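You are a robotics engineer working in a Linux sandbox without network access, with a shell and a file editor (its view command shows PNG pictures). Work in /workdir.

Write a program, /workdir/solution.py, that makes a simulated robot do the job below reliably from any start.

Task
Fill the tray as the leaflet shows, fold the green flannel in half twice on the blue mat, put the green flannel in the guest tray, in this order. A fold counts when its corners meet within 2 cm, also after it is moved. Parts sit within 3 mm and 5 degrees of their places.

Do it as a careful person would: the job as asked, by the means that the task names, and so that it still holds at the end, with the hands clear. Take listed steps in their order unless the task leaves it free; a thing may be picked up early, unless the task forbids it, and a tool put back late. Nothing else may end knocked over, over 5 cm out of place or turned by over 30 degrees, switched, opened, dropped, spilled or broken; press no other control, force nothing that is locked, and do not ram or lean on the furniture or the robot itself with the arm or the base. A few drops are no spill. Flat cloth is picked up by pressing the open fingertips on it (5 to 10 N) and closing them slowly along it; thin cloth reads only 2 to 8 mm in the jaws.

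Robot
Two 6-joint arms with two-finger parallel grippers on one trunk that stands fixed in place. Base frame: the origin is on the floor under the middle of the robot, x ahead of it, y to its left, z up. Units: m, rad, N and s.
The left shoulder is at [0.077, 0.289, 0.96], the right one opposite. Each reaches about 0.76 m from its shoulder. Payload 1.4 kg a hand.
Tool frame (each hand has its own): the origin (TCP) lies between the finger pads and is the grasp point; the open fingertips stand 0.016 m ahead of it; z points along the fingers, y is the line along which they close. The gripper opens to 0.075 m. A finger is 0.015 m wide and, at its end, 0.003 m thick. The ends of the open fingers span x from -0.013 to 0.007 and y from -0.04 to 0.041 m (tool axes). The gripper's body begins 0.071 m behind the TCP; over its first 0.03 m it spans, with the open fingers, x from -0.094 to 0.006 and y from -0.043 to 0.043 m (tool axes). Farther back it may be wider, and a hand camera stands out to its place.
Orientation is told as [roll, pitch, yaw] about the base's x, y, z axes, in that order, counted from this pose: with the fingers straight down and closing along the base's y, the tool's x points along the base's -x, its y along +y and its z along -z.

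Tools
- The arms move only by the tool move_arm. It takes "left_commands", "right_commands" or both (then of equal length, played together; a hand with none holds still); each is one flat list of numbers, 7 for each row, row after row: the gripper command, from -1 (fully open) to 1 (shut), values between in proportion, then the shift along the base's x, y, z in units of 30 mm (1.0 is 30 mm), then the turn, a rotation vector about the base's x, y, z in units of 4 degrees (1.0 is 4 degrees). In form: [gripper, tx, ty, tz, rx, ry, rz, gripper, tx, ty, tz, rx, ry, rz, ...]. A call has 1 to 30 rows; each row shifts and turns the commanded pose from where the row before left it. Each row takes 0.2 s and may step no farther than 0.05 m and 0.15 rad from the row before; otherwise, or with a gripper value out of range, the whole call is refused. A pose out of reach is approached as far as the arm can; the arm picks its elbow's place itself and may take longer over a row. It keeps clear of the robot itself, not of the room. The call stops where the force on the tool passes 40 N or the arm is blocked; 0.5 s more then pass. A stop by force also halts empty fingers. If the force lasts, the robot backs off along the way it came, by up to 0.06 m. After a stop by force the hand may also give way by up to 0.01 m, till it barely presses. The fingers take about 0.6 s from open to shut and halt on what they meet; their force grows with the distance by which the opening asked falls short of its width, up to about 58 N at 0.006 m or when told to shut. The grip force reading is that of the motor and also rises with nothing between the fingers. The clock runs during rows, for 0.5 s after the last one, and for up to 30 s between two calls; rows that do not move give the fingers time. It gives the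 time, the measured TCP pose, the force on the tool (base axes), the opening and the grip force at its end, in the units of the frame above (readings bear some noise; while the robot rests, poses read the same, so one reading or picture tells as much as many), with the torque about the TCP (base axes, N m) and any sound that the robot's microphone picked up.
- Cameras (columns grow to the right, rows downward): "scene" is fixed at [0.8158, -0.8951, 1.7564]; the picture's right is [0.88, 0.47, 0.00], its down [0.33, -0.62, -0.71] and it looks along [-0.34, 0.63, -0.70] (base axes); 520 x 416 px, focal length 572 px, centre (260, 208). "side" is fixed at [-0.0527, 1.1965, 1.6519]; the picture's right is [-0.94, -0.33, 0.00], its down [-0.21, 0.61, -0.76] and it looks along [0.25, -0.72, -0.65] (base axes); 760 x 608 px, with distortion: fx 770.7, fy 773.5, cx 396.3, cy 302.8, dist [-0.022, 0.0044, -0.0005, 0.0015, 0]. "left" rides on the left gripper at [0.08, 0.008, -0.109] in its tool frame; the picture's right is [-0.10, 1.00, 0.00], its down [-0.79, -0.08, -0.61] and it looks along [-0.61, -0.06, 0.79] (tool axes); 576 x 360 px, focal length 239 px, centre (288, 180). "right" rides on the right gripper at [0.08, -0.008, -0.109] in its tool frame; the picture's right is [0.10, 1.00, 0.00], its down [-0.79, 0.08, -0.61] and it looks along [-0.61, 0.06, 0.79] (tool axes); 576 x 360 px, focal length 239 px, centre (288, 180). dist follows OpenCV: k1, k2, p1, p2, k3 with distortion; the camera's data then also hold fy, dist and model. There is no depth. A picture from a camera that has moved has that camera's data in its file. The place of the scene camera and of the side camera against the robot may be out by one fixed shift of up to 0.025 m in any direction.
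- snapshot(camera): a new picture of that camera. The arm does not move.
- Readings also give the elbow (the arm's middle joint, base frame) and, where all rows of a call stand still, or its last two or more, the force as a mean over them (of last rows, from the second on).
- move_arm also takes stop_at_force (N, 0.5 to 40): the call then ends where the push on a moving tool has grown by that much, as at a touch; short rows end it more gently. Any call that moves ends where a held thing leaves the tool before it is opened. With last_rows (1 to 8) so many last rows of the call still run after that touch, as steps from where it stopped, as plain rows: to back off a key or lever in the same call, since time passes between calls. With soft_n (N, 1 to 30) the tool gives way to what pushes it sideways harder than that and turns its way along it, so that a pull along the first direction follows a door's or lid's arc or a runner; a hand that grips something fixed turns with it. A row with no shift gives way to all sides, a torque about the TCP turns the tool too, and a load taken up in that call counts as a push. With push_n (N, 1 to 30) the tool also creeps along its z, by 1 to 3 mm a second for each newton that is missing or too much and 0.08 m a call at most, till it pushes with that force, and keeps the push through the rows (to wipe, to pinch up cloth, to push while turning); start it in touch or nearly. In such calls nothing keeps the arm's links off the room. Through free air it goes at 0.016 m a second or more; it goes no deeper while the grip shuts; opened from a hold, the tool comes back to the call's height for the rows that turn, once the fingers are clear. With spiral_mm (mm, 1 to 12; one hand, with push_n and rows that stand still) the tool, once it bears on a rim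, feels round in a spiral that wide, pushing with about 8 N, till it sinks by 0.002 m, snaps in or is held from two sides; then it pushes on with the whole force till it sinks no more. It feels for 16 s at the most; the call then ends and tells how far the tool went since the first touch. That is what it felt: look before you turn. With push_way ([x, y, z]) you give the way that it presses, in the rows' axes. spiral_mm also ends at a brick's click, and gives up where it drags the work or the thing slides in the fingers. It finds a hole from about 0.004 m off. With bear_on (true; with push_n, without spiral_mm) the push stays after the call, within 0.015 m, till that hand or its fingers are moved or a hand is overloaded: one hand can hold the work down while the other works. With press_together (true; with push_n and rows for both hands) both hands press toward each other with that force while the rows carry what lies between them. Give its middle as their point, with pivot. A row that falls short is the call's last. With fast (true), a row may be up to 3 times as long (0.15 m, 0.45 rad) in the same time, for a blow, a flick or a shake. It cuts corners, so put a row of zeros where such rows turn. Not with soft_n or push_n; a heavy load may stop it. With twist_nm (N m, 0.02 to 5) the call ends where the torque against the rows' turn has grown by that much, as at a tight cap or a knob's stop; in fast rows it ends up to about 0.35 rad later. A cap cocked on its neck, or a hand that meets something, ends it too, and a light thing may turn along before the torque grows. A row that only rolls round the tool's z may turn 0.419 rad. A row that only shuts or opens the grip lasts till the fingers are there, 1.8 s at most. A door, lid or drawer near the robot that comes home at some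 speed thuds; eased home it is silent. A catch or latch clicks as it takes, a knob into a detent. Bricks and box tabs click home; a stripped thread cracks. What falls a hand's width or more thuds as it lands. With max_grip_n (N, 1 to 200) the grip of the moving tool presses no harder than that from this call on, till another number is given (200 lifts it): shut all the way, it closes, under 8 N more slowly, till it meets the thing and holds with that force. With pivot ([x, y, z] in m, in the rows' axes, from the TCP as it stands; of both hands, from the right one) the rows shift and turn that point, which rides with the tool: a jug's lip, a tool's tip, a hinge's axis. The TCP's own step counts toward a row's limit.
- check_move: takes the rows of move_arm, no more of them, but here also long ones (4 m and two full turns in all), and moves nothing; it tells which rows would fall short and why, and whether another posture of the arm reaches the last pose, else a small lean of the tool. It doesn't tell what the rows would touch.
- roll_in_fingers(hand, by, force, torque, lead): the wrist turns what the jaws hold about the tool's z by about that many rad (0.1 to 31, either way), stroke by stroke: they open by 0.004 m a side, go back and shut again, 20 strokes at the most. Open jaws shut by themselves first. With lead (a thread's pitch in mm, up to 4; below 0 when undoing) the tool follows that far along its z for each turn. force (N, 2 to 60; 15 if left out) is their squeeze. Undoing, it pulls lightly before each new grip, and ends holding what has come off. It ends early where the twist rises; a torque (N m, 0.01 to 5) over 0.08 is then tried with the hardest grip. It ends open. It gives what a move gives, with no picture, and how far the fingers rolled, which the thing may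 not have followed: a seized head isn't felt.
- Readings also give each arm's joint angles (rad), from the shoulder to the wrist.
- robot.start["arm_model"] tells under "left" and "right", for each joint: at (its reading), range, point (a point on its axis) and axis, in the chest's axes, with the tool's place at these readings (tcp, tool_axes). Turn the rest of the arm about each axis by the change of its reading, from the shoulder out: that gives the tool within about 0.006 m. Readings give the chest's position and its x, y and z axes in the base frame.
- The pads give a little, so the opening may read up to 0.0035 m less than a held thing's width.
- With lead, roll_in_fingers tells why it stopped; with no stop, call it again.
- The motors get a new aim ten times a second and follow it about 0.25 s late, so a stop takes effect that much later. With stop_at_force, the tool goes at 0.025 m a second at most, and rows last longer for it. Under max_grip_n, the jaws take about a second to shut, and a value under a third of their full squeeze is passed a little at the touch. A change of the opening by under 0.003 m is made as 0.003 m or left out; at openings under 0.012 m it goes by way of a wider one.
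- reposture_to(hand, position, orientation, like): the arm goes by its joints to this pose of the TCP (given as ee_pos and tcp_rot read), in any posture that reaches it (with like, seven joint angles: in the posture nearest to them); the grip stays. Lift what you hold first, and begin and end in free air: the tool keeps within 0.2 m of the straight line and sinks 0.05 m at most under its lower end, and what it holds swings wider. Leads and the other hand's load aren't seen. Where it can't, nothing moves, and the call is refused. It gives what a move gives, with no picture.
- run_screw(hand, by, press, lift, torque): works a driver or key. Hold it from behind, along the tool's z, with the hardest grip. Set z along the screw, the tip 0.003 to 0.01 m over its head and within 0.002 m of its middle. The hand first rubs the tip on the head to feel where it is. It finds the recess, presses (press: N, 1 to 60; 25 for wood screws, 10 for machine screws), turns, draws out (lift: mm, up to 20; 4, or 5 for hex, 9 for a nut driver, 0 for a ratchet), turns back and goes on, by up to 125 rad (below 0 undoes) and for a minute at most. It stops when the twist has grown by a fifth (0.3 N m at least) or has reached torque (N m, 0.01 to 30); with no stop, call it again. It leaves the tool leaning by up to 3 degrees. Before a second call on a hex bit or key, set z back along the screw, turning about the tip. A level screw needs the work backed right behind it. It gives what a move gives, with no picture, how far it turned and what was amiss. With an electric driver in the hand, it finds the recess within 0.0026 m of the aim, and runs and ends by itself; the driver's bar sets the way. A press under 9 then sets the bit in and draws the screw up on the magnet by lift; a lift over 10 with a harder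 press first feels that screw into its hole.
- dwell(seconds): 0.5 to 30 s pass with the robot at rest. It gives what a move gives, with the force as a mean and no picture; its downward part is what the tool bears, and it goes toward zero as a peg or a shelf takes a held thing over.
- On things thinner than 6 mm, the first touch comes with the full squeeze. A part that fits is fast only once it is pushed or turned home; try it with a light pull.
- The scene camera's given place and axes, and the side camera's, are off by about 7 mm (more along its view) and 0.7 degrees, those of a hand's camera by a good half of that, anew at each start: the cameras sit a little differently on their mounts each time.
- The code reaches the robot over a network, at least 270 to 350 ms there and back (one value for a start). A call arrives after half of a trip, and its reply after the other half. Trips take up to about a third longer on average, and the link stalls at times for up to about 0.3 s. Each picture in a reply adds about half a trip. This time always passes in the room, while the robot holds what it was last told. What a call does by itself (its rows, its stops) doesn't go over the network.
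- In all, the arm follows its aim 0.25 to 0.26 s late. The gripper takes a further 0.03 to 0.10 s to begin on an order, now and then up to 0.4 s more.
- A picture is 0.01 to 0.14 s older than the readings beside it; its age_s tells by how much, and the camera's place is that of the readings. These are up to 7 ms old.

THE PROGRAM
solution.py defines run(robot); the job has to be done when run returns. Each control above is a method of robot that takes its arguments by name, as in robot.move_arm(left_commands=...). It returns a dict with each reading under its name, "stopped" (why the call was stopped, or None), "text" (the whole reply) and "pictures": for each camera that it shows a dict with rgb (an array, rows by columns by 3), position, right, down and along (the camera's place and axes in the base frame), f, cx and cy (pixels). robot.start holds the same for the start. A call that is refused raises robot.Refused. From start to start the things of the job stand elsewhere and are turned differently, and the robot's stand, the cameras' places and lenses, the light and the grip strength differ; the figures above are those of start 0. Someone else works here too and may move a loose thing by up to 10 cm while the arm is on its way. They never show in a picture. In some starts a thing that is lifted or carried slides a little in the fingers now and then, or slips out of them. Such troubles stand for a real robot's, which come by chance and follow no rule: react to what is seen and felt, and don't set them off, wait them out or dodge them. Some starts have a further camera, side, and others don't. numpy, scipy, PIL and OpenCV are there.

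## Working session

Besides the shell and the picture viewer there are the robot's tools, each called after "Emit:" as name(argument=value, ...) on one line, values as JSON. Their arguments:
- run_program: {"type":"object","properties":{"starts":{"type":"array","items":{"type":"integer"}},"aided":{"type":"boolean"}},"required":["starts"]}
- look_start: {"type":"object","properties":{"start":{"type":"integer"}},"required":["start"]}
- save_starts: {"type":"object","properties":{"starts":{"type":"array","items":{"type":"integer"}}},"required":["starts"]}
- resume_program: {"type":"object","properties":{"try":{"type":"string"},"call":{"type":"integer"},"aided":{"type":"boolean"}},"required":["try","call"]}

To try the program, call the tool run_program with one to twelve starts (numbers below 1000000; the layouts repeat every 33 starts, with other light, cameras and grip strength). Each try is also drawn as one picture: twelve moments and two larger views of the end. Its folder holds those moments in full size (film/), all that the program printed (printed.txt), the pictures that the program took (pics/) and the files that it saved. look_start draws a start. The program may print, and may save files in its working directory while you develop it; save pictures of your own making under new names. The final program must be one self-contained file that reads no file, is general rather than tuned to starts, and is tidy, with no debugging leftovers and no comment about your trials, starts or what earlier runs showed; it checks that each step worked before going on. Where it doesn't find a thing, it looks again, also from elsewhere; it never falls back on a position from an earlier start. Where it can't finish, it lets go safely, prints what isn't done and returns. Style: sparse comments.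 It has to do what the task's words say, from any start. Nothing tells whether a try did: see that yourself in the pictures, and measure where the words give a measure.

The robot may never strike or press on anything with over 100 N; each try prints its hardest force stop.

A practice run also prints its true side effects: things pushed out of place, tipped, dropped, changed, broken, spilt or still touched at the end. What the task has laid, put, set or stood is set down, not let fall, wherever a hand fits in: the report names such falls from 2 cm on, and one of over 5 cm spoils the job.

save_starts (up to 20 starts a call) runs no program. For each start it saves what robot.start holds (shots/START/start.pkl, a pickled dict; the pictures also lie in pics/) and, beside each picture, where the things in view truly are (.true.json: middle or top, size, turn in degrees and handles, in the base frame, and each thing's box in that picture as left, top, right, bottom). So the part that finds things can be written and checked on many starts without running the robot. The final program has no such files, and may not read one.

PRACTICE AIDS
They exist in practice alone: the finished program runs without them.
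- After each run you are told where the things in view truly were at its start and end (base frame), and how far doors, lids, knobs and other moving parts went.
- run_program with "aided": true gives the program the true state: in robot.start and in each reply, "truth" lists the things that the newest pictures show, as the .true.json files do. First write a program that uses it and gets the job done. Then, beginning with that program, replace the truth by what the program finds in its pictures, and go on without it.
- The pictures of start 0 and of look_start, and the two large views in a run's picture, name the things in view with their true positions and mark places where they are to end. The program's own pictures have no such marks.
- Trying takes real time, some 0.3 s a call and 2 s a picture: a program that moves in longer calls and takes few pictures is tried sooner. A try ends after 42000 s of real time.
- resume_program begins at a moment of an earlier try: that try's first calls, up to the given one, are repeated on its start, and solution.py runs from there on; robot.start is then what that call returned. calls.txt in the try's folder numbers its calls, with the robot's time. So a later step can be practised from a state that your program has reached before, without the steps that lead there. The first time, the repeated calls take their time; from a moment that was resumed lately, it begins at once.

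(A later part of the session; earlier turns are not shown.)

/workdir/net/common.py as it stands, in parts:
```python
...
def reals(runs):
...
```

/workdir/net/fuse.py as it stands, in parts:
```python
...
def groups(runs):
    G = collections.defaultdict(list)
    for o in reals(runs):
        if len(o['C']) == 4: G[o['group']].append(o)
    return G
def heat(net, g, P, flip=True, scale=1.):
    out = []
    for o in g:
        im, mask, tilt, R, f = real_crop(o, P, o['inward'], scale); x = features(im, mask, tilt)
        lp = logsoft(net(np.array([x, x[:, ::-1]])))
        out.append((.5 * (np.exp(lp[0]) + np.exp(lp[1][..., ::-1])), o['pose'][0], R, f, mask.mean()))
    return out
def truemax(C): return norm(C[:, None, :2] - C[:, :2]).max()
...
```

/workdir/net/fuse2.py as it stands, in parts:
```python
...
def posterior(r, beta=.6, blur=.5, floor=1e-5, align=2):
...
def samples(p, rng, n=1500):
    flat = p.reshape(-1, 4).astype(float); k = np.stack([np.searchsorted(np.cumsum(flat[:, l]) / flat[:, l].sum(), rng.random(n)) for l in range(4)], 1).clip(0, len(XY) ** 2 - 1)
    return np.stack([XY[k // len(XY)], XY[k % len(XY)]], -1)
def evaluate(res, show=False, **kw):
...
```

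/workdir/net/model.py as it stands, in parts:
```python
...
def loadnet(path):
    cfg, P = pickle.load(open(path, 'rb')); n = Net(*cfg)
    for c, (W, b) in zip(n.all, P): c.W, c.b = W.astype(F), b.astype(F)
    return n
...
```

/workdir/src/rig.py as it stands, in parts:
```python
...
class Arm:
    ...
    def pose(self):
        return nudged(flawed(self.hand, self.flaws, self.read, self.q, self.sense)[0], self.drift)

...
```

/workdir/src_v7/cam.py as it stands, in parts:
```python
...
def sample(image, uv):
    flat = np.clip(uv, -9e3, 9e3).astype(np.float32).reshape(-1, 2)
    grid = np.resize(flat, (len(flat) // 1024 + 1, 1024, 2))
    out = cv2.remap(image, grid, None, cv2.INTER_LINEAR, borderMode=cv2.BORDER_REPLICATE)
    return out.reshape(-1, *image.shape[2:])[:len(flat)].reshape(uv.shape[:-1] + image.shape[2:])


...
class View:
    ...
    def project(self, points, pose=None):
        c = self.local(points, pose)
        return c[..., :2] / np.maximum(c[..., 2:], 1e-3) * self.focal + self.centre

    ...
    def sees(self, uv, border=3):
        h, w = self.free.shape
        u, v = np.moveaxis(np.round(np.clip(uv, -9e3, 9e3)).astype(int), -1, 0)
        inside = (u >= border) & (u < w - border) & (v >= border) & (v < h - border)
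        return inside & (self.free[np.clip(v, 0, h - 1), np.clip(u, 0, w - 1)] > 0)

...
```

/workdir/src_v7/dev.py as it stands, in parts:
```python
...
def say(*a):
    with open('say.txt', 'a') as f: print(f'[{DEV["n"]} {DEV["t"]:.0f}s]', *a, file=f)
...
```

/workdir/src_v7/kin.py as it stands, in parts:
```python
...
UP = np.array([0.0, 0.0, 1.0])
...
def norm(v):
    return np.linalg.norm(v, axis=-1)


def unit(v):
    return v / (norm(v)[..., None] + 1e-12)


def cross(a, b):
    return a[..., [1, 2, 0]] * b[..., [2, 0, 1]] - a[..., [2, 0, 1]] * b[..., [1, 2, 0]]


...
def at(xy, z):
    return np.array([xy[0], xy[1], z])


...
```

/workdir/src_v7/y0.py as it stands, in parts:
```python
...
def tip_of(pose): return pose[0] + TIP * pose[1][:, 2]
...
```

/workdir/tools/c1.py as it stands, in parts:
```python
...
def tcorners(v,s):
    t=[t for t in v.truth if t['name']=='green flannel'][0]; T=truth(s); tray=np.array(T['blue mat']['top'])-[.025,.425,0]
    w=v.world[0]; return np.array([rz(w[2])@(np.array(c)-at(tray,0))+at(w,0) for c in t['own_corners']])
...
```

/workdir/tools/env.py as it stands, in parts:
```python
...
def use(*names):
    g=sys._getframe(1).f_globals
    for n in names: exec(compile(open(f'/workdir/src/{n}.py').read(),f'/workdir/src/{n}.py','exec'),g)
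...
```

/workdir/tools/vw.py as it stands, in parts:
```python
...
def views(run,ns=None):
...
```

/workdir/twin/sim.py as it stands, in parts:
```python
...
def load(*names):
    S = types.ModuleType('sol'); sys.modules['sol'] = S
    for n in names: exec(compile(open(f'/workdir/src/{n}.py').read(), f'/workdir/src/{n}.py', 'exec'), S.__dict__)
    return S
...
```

```bash
cd /workdir; cp -r src src_v8; cat mk.sh; sed -n 1,22p src/kin.py; cat src/dev.py | cut -c1-200; cat src/q0.py | cut -c1-200; python - <<'E'
import time
time.sleep(200)
E
tail -n 2 net/g0.log | cut -c1-120;  tail -n 2 net/g1.log | cut -c1-120
```

```text
#!/bin/bash
# usage: mk.sh part part ... (after the core)
cd /workdir; f=""; for n in kin cam world rig "$@"; do f="$f src/$n.py"; done; cat $f > solution.py; python3 -m py_compile solution.py && wc -l solution.py
"""Fill the guest tray, then flatten the flannel, fold it twice and lay it in the tray."""
import contextlib
import copy
import functools
import itertools

import cv2
import numpy as np
from scipy import ndimage
from scipy.spatial import ConvexHull
from scipy.spatial.transform import Rotation as Rot

TABLE = 0.74
UP = np.array([0.0, 0.0, 1.0])


class Trouble(Exception):
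    pass


# ---------------------------------------------------------------- geometry



# ---- development hooks
import pickle, time, traceback, atexit
np.set_printoptions(precision=4, suppress=True, linewidth=170)
LOG = []
def say(*a):
    with open('say.txt', 'a') as f: print(f'[{DEV["n"]} {DEV["t"]:.0f}s]', *a, file=f)
DEV = dict(n=0, t=0.0, truth=None, views=0)
_call, _picture, _place = Rig.call, Rig.picture, Rig.place_view
def call_(self, control, **kw):
    r = _call(self, control, **kw); DEV['n'] += 1; DEV['t'] = r['t']; DEV['text'] = r['text']
    if r['stopped'] or 'out of reach' in r['text']:
        say('STOP', r['stopped'], [l for l in r['text'].split('\n') if 'reach' in l or 'sound' in l or 'heard' in l], {h: tip_of(a.pose).round(3) for h, a in self.arms.items() if a.grip > .9})
    return r
class Spy:
    def __init__(s, robot): s.r = robot; s.start = robot.start; s.Refused = robot.Refused; DEV['truth'] = robot.start.get('truth')
    def __getattr__(s, n): return getattr(s.r, n)
    def snapshot(s, camera):
        r = s.r.snapshot(camera=camera); DEV['n'] += 1; DEV['truth'] = r.get('truth'); return r
def picture_(self, camera):
    v = _picture(self, camera); v.n = DEV['n']; v.truth = DEV['truth']; v.camera = camera
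    if camera not in self.arms: keep(v)
    return v
def keep(v):
    d = {k: w for k, w in v.__dict__.items() if k not in ('colour', 'light', 'blue', 'rgb', 'free', 'hues', 'maps')}
    d['png'] = cv2.imencode('.png', v.rgb)[1]
    with open('views.pkl', 'ab') as f: pickle.dump(d, f)
def place_(self, v):
    _place(self, v); v.world = (self.world.tray.copy(), self.world.mat.copy()); v.cast = np.median(self.casts[v.camera], 0) if self.casts.get(v.camera) else np.zeros(2); keep(v); return v
Rig.call, Rig.picture, Rig.place_view = call_, picture_, place_
def true_of(name):
    return next((t for t in DEV['truth'] or [] if t['name'] == name and 'centre' in t), None)
_run = run
def run(robot):
    t = time.process_time()
    try: _run(Spy(robot))
    except Exception:
        say(traceback.format_exc())
    say('cpu', time.process_time() - t)

def rebuild(name): return object.__new__(globals()[name])
class Saver(pickle.Pickler):
    def persistent_id(s, o):
        if isinstance(o, type) and globals().get(o.__name__) is o and o.__module__ == Rig.__module__: return o.__name__
        for n in ('TUBE', 'DISH', 'SOAP', 'POT', 'CANDLE', 'LID'):
            if o is globals().get(n, s): return n
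        if isinstance(o, Spy): return 'robot'
def save_rig(rig, extra=None):
    with open(f'rig_{DEV["n"]}.pkl', 'wb') as f: Saver(f).dump((rig, extra, DEV['n']))
def load_rig(robot, path):
    u = type('U', (pickle.Unpickler,), {'persistent_load': lambda s, n: robot if n == 'robot' else globals()[n]})(open(path, 'rb'))
    rig, extra, DEV['n'] = u.load()
    return rig, extra
def mine(rig, p):
    """true point -> my frame"""
    t = DEV['tray']
    return np.asarray(p, float) + at(rig.world.tray[:2] - t[:2], 0)

TN = dict(zip(['green bottle','orange bottle','pink bottle','toothpaste','dish','soap','pot','candle','lid'],['green mini bottle','orange mini bottle','pink mini bottle','mini toothpaste','teal dish',
def tenth(a): return '(' + ','.join('%.1f' % (x * 1000) for x in a[:3]) + ('|' + ','.join('%.1f' % np.degrees(x) for x in a[3:]) if len(a) > 3 else '') + ')'
def error_of(rig, part, pose):
    t = true_of(TN[part.name])
    if not t: return '?'
    tray = true_of('guest tray'); DEV['tray_now'] = tray or DEV.get('tray_now')
    m = DEV['tray_now']['centre'] if DEV['tray_now'] else DEV['tray']
    c = rz(rig.world.tray[2]) @ (np.array(t['centre']) - at(m, 0)) + at(rig.world.tray, 0)
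    out = 'err' + mm(carry(pose, part.shape.middle) - c)
    if not part.shape.is_round: out += '%.0f' % np.degrees(wrap(bearing(pose[1][:, 0]) - np.radians(t['yaw']) - rig.world.tray[2], np.pi))
    return out + (' tilt%s/%.0f' % (t['tilt'], np.degrees(tilt_of(pose))) if t.get('tilt') or tilt_of(pose) > .02 else '') + (' at' + mm(np.array(t['centre']) - at(m, TABLE + part.shape.height / 2)) i
def show(f, part, a):
    if isinstance(a, Fit): return 'm%.2f c%.2f s%.1f ' % (a.met, a.colour, a.seen) + error_of(f.rig, part, a.pose)
    if isinstance(a, list): return '[' + '; '.join('%.2f ' % b.met + tenth(gap(b.pose, part.pose)) for b in a) + ']'
    if isinstance(a, Move): return '%s grip%d lean%.1f merit%.2f %s' % (a.arm.hand, part.grips.index(a.grip), a.lean, a.merit, 'seat' if a.seats else 'stop')
    if isinstance(a, np.ndarray): return tenth(a)
    return '%.1f' % (a * 1000) if isinstance(a, float) else str(a)
cloth_note = note
def note(tag, f, *a):
    if not isinstance(f, Filler): return cloth_note(tag, f, *a)
    if tag == 'refit' and a[1].seen == 0: return
    if tag == 'check': DEV['at'] = 1
    if tag == 'next': save_rig(f.rig, (DEV['tray'], f))
    say(tag, a[0].name, *[show(f, a[0], b) for b in a[1:]])
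1716 224s [2.69 3.01 2.56 2.18] real nll [2.76 3.83 2.61 2.26] med [0.9 3.6 1.2 0.9]
1782 233s [2.77 3.   2.58 2.2 ] real nll [2.75 3.84 2.58 2.25] med [0.9 3.4 1.3 0.9]
1716 224s [2.69 3.03 2.56 2.19] real nll [2.44 2.95 3.26 2.37] med [0.9 1.7 1.2 0.9]
1782 233s [2.74 3.11 2.57 2.22] real nll [2.45 2.96 3.25 2.35] med [0.9 1.6 1.3 0.8]
```

```bash
cd /workdir/net; export OMP_NUM_THREADS=1 OPENBLAS_NUM_THREADS=1; sleep 25; nohup python train.py --name gall --init s.pkl --real .3 --runs 045,046,047,048,049 --steps 2000 --lr .004 > gall.log 2>&1 &
python train.py --name g2 --init s.pkl --real .3 --runs 045,046,047,048,049 --hold 2 --steps 2000 --lr .004 > g2.log 2>&1; tail -n 1 g2.log | cut -c1-120; python fuse.py 'g#' 046,047,048,049; python - <<'E' | cut -c1-200
from fuse2 import *
res = pickle.load(open('heat_g#.pkl', 'rb'))
evaluate(res, True)
for kw in (dict(align=0), dict(align=0, beta=.4), dict(align=0, beta=.8), dict(align=0, blur=0), dict(align=0, blur=.8, beta=.8)): evaluate(res, **kw)
E
```

```text
2000 264s [2.7  3.14 2.44 2.21] real nll [2.55 3.32 3.   2.47] med [0.9 2.3 1.  0.9]
122 Counter({4: 78, 3: 26, 2: 17, 1: 1})
{} n 122 bias 0.1 mad 1.0 sd 2.8 nll 0.253 err [0.7 1.2 1.  0.8] 0.30:37/52 0.50:34/42 0.70:29/33 0.90:21/22 of 38
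046:5:4 F2 4 true 12 est 13+-2 P 1.00 [0 1 0 1] 0.2
049:100:3 BAY 4 true 11 est 12+-2 P 1.00 [1 1 1 0] 0.3
046:8:2 F2 4 true 12 est 12+-2 P 1.00 [1 3 1 1] 0.3
047:4:3 F2 3 true 14 est 14+-2 P 1.00 [4 6 1 1] 0.6
049:101:1 BAY 4 true 14 est 13+-2 P 1.00 [2 1 2 2] 0.5
049:115:1 F2 4 true 13 est 14+-2 P 1.00 [1 2 1 2] 0.2
049:114:0 F2 4 true 13 est 14+-2 P 1.00 [1 2 0 1] 0.2
049:100:4 BAY 4 true 14 est 14+-2 P 0.99 [0 2 0 1] 0.2
049:101:0 F2 4 true 14 est 15+-2 P 0.99 [0 1 0 2] 0.3
049:107:7 BAY 4 true 16 est 15+-2 P 0.99 [1 1 0 1] 0.2
049:100:2 F2 4 true 15 est 15+-2 P 0.99 [2 0 1 1] 0.5
049:101:2 BAY 4 true 14 est 15+-2 P 0.99 [0 0 0 2] 0.5
046:27:4 F2 4 true 16 est 14+-2 P 0.98 [2 7 2 2] 0.7
046:8:3 BAY 4 true 17 est 15+-2 P 0.97 [ 1 13  1  1] 0.2
049:107:5 F2 4 true 16 est 17+-2 P 0.96 [1 0 2 0] 0.2
049:93:0 F2 4 true 22 est 16+-2 P 0.96 [ 1 14  1  1] 0.6
046:0:2 F2 4 true 15 est 17+-2 P 0.95 [0 1 0 1] 0.1
046:15:2 F2 4 true 16 est 16+-2 P 0.95 [0 2 1 0] 0.2
046:6:2 F2 4 true 19 est 15+-3 P 0.94 [1 7 1 1] 0.2
046:9:2 F2 4 true 19 est 11+-4 P 0.94 [ 6 10  6  7] 0.5
046:27:5 BAY 4 true 18 est 11+-5 P 0.93 [10  9  4  3] 0.7
049:101:3 F2 4 true 16 est 17+-2 P 0.93 [2 1 1 1] 0.2
049:100:0 F2 4 true 34 est 15+-5 P 0.88 [ 6 16  7  6] 0.4
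049:107:2 BAY 4 true 17 est 17+-3 P 0.86 [1 1 0 0] 0.3
049:130:0 F2 3 true 20 est 17+-4 P 0.85 [ 2  1 16  1] 0.2
047:27:7 F2 3 true 18 est 18+-2 P 0.85 [1 0 1 0] 1.0
046:0:3 BAY 4 true 19 est 18+-2 P 0.82 [1 1 0 0] 0.2
049:93:2 BAY 4 true 17 est 18+-2 P 0.79 [1 1 1 1] 0.4
049:107:3 BAY 4 true 19 est 18+-3 P 0.77 [1 0 1 0] 0.2
047:13:3 F2 3 true 20 est 19+-2 P 0.75 [1 1 1 1] 0.2
049:107:1 F2 4 true 19 est 18+-2 P 0.75 [1 1 0 0] 0.3
046:6:3 BAY 4 true 21 est 17+-4 P 0.74 [3 5 3 4] 0.2
047:14:4 F2 3 true 29 est 17+-7 P 0.73 [27  3 16  0] 0.6
047:3:6 F2 2 true 21 est 18+-6 P 0.69 [0 8 0 1] 0.2
047:27:4 F2 3 true 21 est 19+-3 P 0.69 [1 5 1 0] 1.1
049:115:0 F2 4 true 27 est 19+-2 P 0.67 [ 1  2 15  1] 0.2
049:111:3 BAY 4 true 20 est 19+-2 P 0.64 [2 1 0 1] 0.2
049:93:3 BAY 4 true 19 est 20+-2 P 0.56 [1 1 2 1] 0.1
047:4:2 F2 2 true 19 est 20+-4 P 0.56 [1 0 1 0] 0.1
049:104:1 F2 3 true 19 est 20+-3 P 0.53 [0 3 0 1] 0.4
048:79:1 BAY 4 true 20 est 20+-2 P 0.52 [1 1 2 1] 0.4
046:15:3 BAY 2 true 19 est 20+-5 P 0.52 [2 9 2 2] 0.1
048:79:0 F2 4 true 18 est 20+-3 P 0.50 [1 1 1 1] 0.1
046:9:3 BAY 4 true 20 est 20+-6 P 0.48 [ 1 17  2  2] 0.5
049:107:4 F2 4 true 26 est 21+-6 P 0.47 [ 2  1 12  1] 0.2
049:111:0 F2 4 true 19 est 20+-4 P 0.46 [11  7  9  7] 0.6
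047:3:3 F2 2 true 21 est 20+-3 P 0.44 [1 1 0 0] 0.1
047:1:2 F2 3 true 21 est 20+-4 P 0.43 [0 1 0 3] 0.3
047:16:4 F2 2 true 20 est 20+-3 P 0.43 [0 1 1 0] 0.2
046:11:2 F2 4 true 26 est 20+-3 P 0.41 [1 7 2 1] 0.3
049:104:2 BAY 4 true 21 est 21+-3 P 0.38 [1 8 2 1] 0.3
049:73:0 F2 4 true 20 est 20+-2 P 0.36 [1 1 1 1] 0.3
047:14:2 F2 2 true 20 est 30+-11 P 0.10 [ 2  1 23  1] 0.1
{'align': 0} n 122 bias 0.1 mad 1.1 sd 2.8 nll 0.252 err [0.8 1.3 0.9 0.8] 0.30:37/53 0.50:33/42 0.70:29/34 0.90:21/22 of 38
{'align': 0, 'beta': 0.4} n 122 bias 0.5 mad 1.2 sd 2.8 nll 0.246 err [0.8 1.5 1.  0.8] 0.30:37/51 0.50:31/36 0.70:26/28 0.90:12/12 of 38
{'align': 0, 'beta': 0.8} n 122 bias -0.0 mad 0.9 sd 2.9 nll 0.268 err [0.8 1.1 0.8 0.8] 0.30:37/52 0.50:36/46 0.70:29/36 0.90:23/25 of 38
{'align': 0, 'blur': 0} n 122 bias -0.0 mad 0.9 sd 2.8 nll 0.247 err [0.7 1.3 0.8 0.8] 0.30:37/52 0.50:35/44 0.70:29/36 0.90:22/23 of 38
{'align': 0, 'blur': 0.8, 'beta': 0.8} n 122 bias 0.1 mad 1.0 sd 2.8 nll 0.267 err [0.8 1.3 1.  0.7] 0.30:37/53 0.50:34/43 0.70:29/34 0.90:21/23 of 38
```

```bash
cd /workdir/tools; cat c1.py | cut -c1-200 | head -30; cat > d2.py <<'E'
# the still-corner views (T over B, before the second fold) -> ../net/real_sRUN.pkl
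from c1 import *
import re, os
for run in sys.argv[1].split(','):
    out=[]
    for d in sorted(glob.glob(f'/workdir/runs/{run}_start*')):
        s=int(d.split('start')[1])
        if not os.path.exists(d+'/notes.pkl'): continue
        log=pickle.load(open(d+'/notes.pkl','rb')); ns=[int(n) for n in re.findall(r'\[(\d+) \d+s\] still corner',open(d+'/say.txt').read())]
        idx=[i for i,e in enumerate(log) if e[0]=='still corner']
        if len(ns)!=len(idx) or not ns: continue
        V=[v for v in views(d.split('/')[-1],{n-k for n in ns for k in range(4)}) if v.camera=='right']
        for g,(n,i) in enumerate(zip(ns,idx)):
            held=[e for e in log[:i] if e[0]=='down'][-1]
            T,T2=(norm(held[2]-tip_of(held[3][h][0])).argmin() for h in ('right','left')); ids=[(2*T-T2)%4,T]
            vs=[v for v in V if n-4<v.n<=n and any(t['name']=='green flannel' for t in v.truth)]
            if not vs: continue
            v=vs[-1]; C=tcorners(v,s%33 if s>39 else s); after=next((e[2][ids] for e in log[i:i+4] if e[0]=='state'),None)
            out.append(dict(run=run,start=s,n=v.n,tag='F1',group=f's{run}:{s}:{g}',ids=ids,all=C,C=C[ids],png=v.png,pose=v.pose,focal=v.focal,centre=v.centre,camera=v.camera,free=cv2.imencode('.png',v.free)[1],cast=v.cast,world=v.world,rough=log[i][1][0],after=after))
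    pickle.dump(out,open(f'../net/real_s{run}.pkl','wb')); print(run,len(out))
E
python d2.py 047,048,049; cd ../net; cat > still.py <<'E'
from fuse2 import *
nets = {k: loadnet(f'g{k}.pkl') for k in range(3)}; rng = np.random.default_rng(0); ims = []; uvs = []
for o in reals(['s047', 's048', 's049']):
    P = at(o['rough'] + .008 * o['inward'], o['floor'] + .014)
    r = dict(P=P, floor=o['floor'], maps=heat(nets[o['start'] % 3], [o], P))
    import fuse2; fuse2.ZP = -.5 * np.minimum(((Z[:, None] - [.004, .009, .009, .009]) / .004) ** 2, 30).astype(F)
    S = samples(posterior(r, align=0, blur=0, beta=.5)[0], rng); d = (S[:, 3] - S[:, 0]) * 1e3
    print(o['group'], 'true', ((o['C'][1] - o['C'][0])[:2] * 1e3).round(), 'est', np.median(d, 0).round(), d.std(0).round(), 'after', o['after'] is not None and ((o['after'][1] - o['after'][0])[:2] * 1e3).round())
E
python still.py | cut -c1-120
```

```text
from vw import *
def tcorners(v,s):
    t=[t for t in v.truth if t['name']=='green flannel'][0]; T=truth(s); tray=np.array(T['blue mat']['top'])-[.025,.425,0]
    w=v.world[0]; return np.array([rz(w[2])@(np.array(c)-at(tray,0))+at(w,0) for c in t['own_corners']])
def crop(v,c,half,size,gain=True):
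    u=v.project(c); s=2*half*v.focal[0]/v.local(c)[2]/size
    M=np.array([[s,0,u[0]-s*size/2],[0,s,u[1]-s*size/2]])
    im=cv2.warpAffine(v.rgb,M,(size,size),flags=cv2.WARP_INVERSE_MAP|cv2.INTER_CUBIC)
    if gain: im=np.clip(im*(150/np.percentile(im[...,1],70)),0,255).astype(np.uint8)
    return im,(lambda uv:(uv-M[:,2])/s)
if __name__=='__main__':
    ims=[];lab=[]; half=float(sys.argv[1])
    for a in sys.argv[2:]:
        run,s,ns=a.split(':')
        for v in views(f'{run}_start{s}',[int(n) for n in ns.split(',')]):
            C=tcorners(v,int(s)); near=C[norm(C-v.pose[0])<norm(C-v.pose[0]).min()+.1]; im,f=crop(v,np.median(near,0),half,330)
            for u,col in zip(f(v.project(C)),((255,0,0),(255,255,0),(0,255,255),(255,0,255))): cv2.circle(im,tuple(np.round(u).astype(int)),2,col,-1)
            ims.append(im[::-1,::-1]); lab.append(f'{s}:{v.n}')
    sheet(ims,min(5,len(ims)),'../v/a.png',1,lab)
047 14
048 14
049 20
s047:1:0 true [-0.  3.] est [0. 6.] [5. 6.] after False
s047:12:0 true [-9.  8.] est [2. 3.] [7. 8.] after False
s047:13:0 true [15.  1.] est [20.  8.] [9. 8.] after False
s047:14:0 true [15. -4.] est [14. -2.] [5. 7.] after False
s047:16:0 true [16.  0.] est [18.  3.] [6. 7.] after False
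s047:17:0 true [18.  6.] est [20.  6.] [6. 7.] after False
s047:19:0 true [15.  7.] est [15. 12.] [6. 9.] after False
s047:27:0 true [13.  2.] est [14.  3.] [6. 8.] after False
s047:3:0 true [9. 3.] est [11.  2.] [6. 8.] after False
s047:3:1 true [13.  1.] est [18.  9.] [14. 10.] after False
s047:31:0 true [2. 7.] est [14. 18.] [10. 10.] after False
s047:31:1 true [4. 1.] est [8. 9.] [5. 8.] after False
s047:4:0 true [21. -1.] est [18. 14.] [ 6. 10.] after False
s047:4:1 true [13. -5.] est [15. -3.] [7. 7.] after False
s048:66:0 true [15. -5.] est [14.  8.] [6. 7.] after [17. -6.]
s048:68:0 true [-5.  1.] est [-5.  5.] [5. 7.] after [-7.  2.]
s048:68:1 true [ 8. -6.] est [-8.  3.] [7. 7.] after [ 9. -6.]
s048:71:0 true [ 5. -2.] est [8. 3.] [6. 9.] after [ 5. -2.]
s048:74:0 true [7. 3.] est [8. 5.] [6. 7.] after [7. 2.]
s048:74:1 true [11. -7.] est [ 8. -2.] [10. 10.] after [ 8. -6.]
s048:79:0 true [ 5. -3.] est [6. 0.] [5. 6.] after [ 1. -3.]
s048:79:1 true [ 2. -3.] est [5. 2.] [7. 9.] after [-10.  -1.]
s048:81:0 true [2. 1.] est [6. 8.] [ 7. 12.] after [2. 1.]
s048:86:0 true [ 9. -3.] est [9. 0.] [ 7. 10.] after [10. -3.]
s048:86:1 true [ 4. -3.] est [11.  6.] [6. 7.] after [ 1. -1.]
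s048:95:0 true [10.  4.] est [12.  8.] [6. 7.] after [11.  4.]
s048:97:0 true [ 3. -8.] est [ 5. -2.] [7. 8.] after [ 2. -8.]
s048:97:1 true [-3. -4.] est [-2. -2.] [6. 9.] after [-3. -5.]
s049:100:0 true [16.  6.] est [21. 11.] [8. 9.] after [19.  4.]
s049:100:1 true [9. 2.] est [12.  8.] [8. 8.] after [9. 1.]
s049:101:0 true [ 7. -1.] est [11.  8.] [6. 8.] after [ 7. -1.]
s049:101:1 true [-2.  0.] est [-2.  3.] [5. 7.] after [-5.  0.]
s049:104:0 true [3. 2.] est [6. 8.] [4. 8.] after [3. 1.]
s049:104:1 true [-1. -0.] est [0. 3.] [6. 9.] after [-5.  1.]
s049:107:0 true [17.  1.] est [23.  5.] [10.  8.] after [18.  1.]
s049:107:1 true [ 6. -2.] est [6. 0.] [5. 7.] after [ 6. -2.]
s049:108:0 true [5. 5.] est [6. 8.] [5. 7.] after [5. 5.]
s049:111:0 true [-5. -2.] est [0. 0.] [8. 7.] after [-4. -3.]
s049:111:1 true [7. 8.] est [ 9. 14.] [7. 7.] after [1. 7.]
s049:111:2 true [12. -5.] est [15.  5.] [8. 7.] after [10. -5.]
s049:111:3 true [ 4. -9.] est [15. -3.] [11.  7.] after [ 2. -8.]
s049:114:0 true [ 13. -10.] est [30. 11.] [ 7. 12.] after False
s049:114:1 true [ 3. -1.] est [5. 2.] [6. 9.] after [ 4. -2.]
s049:115:0 true [10. -1.] est [11.  0.] [7. 7.] after [10. -1.]
s049:130:0 true [11. -8.] est [17. 17.] [6. 8.] after [12. -9.]
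s049:73:0 true [10. -3.] est [11. -2.] [8. 9.] after [10. -3.]
s049:77:0 true [37.  2.] est [24. 20.] [6. 8.] after [36.  2.]
s049:93:0 true [21. -2.] est [30.  8.] [8. 9.] after [17.  0.]
```

```bash
cd /workdir/net; export OMP_NUM_THREADS=1 OPENBLAS_NUM_THREADS=1
nohup python train.py --name h1 --init s.pkl --real .3 --runs 045,046,047,048,049,s047,s048,s049 --steps 2200 --lr .004 > h1.log 2>&1 &
cat > pack.py <<'E'
# python pack.py NET -> ../src/weights.py
from model import *
import lzma, base64, textwrap
net = loadnet(sys.argv[1] + '.pkl'); fine = float(sys.argv[2]) if len(sys.argv) > 2 else 5; data = b''
for c in net.all:
    W = c.W.reshape(-1, c.W.shape[2]); scale = (np.sqrt((W ** 2).mean(0)) / (fine * (3 if c in (net.a1, net.a2, net.head) else 1))).astype(np.float16)
    Q = np.zeros(W.shape, np.int8); k = c.k * c.k; ci = W.shape[0] // k; err = np.zeros((ci, W.shape[1]))
    for t in range(k):
        want = c.W[t] + err; q = np.round(want / scale.astype(F)).clip(-127, 127); err = want - q * scale.astype(F); Q[t * ci:(t + 1) * ci] = q
    data += scale.tobytes() + c.b.astype(np.float16).tobytes() + Q.tobytes()
text = base64.b85encode(lzma.compress(data, preset=9)).decode()
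open('../src/weights.py', 'w').write('\n\n# The corner network: for each convolution its scales, biases and 8-bit weights; compressed, in base 85.\nNET_WEIGHTS = """\n' + '\n'.join(text[k:k + 140] for k in range(0, len(text), 140)) + '\n"""\n')
print([c.W.reshape(-1, c.W.shape[2]).shape for c in net.all], len(text))
E
python pack.py gall
cd ..; cat > src/judge.py <<'E'


# ---------------------------------------------------------------- seeing the corners of the layers

CROP, CROP_PIXEL = 96, 0.0011
NET_SHAPES = [(144, 12), (108, 12), (48, 24), (216, 24), (216, 24), (96, 32)] + [(288, 32)] * 4 + [(32, 96), (216, 24), (216, 24), (24, 16)]
# How high the corners lie, bottom layer first, and how much that varies.
LAYER_HEIGHTS = {1: ([0.004, 0.009, 0.009, 0.009], 0.004), 2: ([0.004, 0.009, 0.022, 0.03], [0.004, 0.008, 0.016, 0.016])}


def net_layers():
    data = lzma.decompress(base64.b85decode(''.join(NET_WEIGHTS.split())))
    for rows, columns in NET_SHAPES:
        scale, bias = np.frombuffer(data, np.float16, 2 * columns).reshape(2, -1).astype(np.float32)
        yield np.frombuffer(data, np.int8, rows * columns, 4 * columns).reshape(rows, -1) * scale, bias
        data = data[(rows + 4) * columns:]


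def corner_heat(features):
    """A small convolutional network: for each layer, the chance that its corner lies in each cell of 2 by 2 pixels."""
    layers = net_layers()

    def convolve(x, least=0.0):
        weights, bias = next(layers)
        x, size = np.maximum(x, least), len(x)
        if len(weights) > x.shape[2]:
            padded = np.pad(x, ((1, 1), (1, 1), (0, 0)))
            x = np.dstack([padded[i:i + size, j:j + size] for i in range(3) for j in range(3)])
        return x @ weights + bias

    def refine(x):
        return x + convolve(convolve(x))

    def halve(x):
        return np.dstack([x[i::2, j::2] for i in range(2) for j in range(2)])

    def double(x):
        return x.reshape(len(x), len(x), 2, 2, -1).swapaxes(1, 2).reshape(2 * len(x), 2 * len(x), -1)

    fine = refine(convolve(halve(convolve(convolve(halve(features), -np.inf)))))
    coarse = refine(refine(convolve(halve(fine))))
    return softmax(double(convolve(refine(fine + double(convolve(coarse))))), axis=(0, 1))


def corner_evidence(view, target, inward, points):
    """The log chance of each layer's corner at these points, from an upright crop of the view around the target."""
    eye, middle = view.pose[0], (CROP - 1) / 2
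    z = unit(target - eye)
    x = unit(cross(z, UP + 0.3 * at(inward, 0)))
    axes = np.array([x, cross(z, x)])
    uv = view.project(target + (np.dstack(np.meshgrid(np.arange(CROP), np.arange(CROP))) - middle) @ axes * CROP_PIXEL)
    logs, seen = np.log(sample(view.rgb, uv) + np.float32(10)), view.sees(uv, 0)
    green = logs[..., 1]
    features = np.dstack([2 * (green - green[seen].sum() / max(seen.sum(), 1)), 3 * (green[..., None] - logs[..., ::2]),
                          np.full_like(green, np.arccos(-z[2]) + 0.3)]) * seen[..., None]
    heat = (corner_heat(features) + corner_heat(features[:, ::-1])[:, ::-1]) / 2
    pixels = (points - eye) @ axes.T / ((points - eye) @ z)[..., None] * norm(target - eye) / CROP_PIXEL + middle
    return sample(np.log(heat + 1e-5).astype(np.float32), (pixels - 0.5) / 2)


def layer_corners(views, corner, inward, floor, folds):
    """Many draws of where the corners of the layers lie, by what the views show together."""
    target = at(corner + 0.008 * inward, floor + 0.014)
    spots, heights = target[:2] + np.mgrid[-0.042:0.043:0.0015, -0.042:0.043:0.0015].reshape(2, -1).T, np.arange(0.002, 0.064, 0.003)
    points = np.stack(np.broadcast_arrays(spots[:, :1], spots[:, 1:], floor + heights), -1)
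    usual, spread = LAYER_HEIGHTS[folds]
    logs = 0.6 * sum(corner_evidence(view, target, inward, points) for view in views)
    chances = softmax(logs - 0.5 * np.minimum(((heights[:, None] - usual) / spread) ** 2, 12), axis=(0, 1)).sum(1)
    dice = np.random.default_rng(0)
    return np.stack([dice.choice(spots, 1500, p=p) for p in chances.T], 1)
E
python - <<'E'
import re
p='src/kin.py'; s=open(p).read()
s=s.replace("import contextlib\nimport copy\nimport functools\nimport itertools\n","import base64\nimport contextlib\nimport copy\nimport functools\nimport itertools\nimport lzma\nimport time\n").replace("import Rotation as Rot\n","import Rotation as Rot\nfrom scipy.special import softmax\n")
open(p,'w').write(s)
E
cat tools/env.py | head -20; cat > net/chk.py <<'E'
from common import *
import collections, time
use('kin', 'cam', 'world', 'judge', 'weights')
from fuse import groups, truemax
def view_of(o):
    v = object.__new__(View); v.rgb = o['rgb']; v.free = o['mask']; v.pose = o['pose']; v.focal = o['focal']; v.centre = o['centre']; return v
rng = np.random.default_rng(0); rows = []; t0 = time.time()
for key, g in groups(sys.argv[1].split(',')).items():
    o = g[0]; S = layer_corners(list(map(view_of, g)), np.median(o['C'], 0)[:2] + rng.standard_normal(2) * .004, o['inward'], o['floor'], 2)
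    m = norm(S[:, :, None] - S[:, None]).max((1, 2)); rows.append((truemax(o['C']) * 1e3, np.median(m) * 1e3, (m < .02).mean()))
t, e, pr = np.array(rows).T; near = t < 32
print('n', len(t), 'bias %.1f mad %.1f sd %.1f' % (np.median((e - t)[near]), np.median(np.abs(e - t)[near]), (e - t)[near].std()), ' '.join('%.2f:%d/%d' % (th, (t[pr > th] < 20).sum(), (pr > th).sum()) for th in (.3, .5, .7, .85)), 'of', (t < 20).sum(), '%.2f s each' % ((time.time() - t0) / len(t)))
for o in reals(sys.argv[2].split(',')) if len(sys.argv) > 2 else []:
    S = layer_corners([view_of(o)], o['rough'], o['inward'], o['floor'], 1); print('%.0f/%.0f' % ((o['C'][1] - o['C'][0])[0] * 1e3, np.median(S[:, 3, 0] - S[:, 0, 0]) * 1e3), end=' ')
E
cd net; python chk.py 046,047,048,049 s049
```

```text
[(144, 12), (108, 12), (48, 24), (216, 24), (216, 24), (96, 32), (288, 32), (288, 32), (288, 32), (288, 32), (32, 96), (216, 24), (216, 24), (24, 16)] 50670
import sys; sys.path[:0]=['/workdir/tools']
from sheet import *
def use(*names):
    g=sys._getframe(1).f_globals
    for n in names: exec(compile(open(f'/workdir/src/{n}.py').read(),f'/workdir/src/{n}.py','exec'),g)
np.set_printoptions(precision=4,suppress=True,linewidth=170)
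def ortho(v,x0,x1,y0,y1,z,res,img=None):
    xs=np.arange(x1,x0,-res); ys=np.arange(y1,y0,-res)
    P=np.stack(np.broadcast_arrays(xs[:,None],ys[None],z),-1)
    uv=v.project(P).astype(np.float32)
    return cv2.remap(v.rgb if img is None else img,uv,None,cv2.INTER_CUBIC)
n 122 bias 0.2 mad 1.0 sd 3.3 0.30:37/50 0.50:33/40 0.70:28/29 0.85:22/23 of 38 0.11 s each
16/18 9/11 7/9 -2/0 3/5 -1/0 17/18 6/5 5/6 -5/-5 7/11 12/11 4/8 13/27 3/5 10/9 11/15 10/9 37/23 21/27 
```

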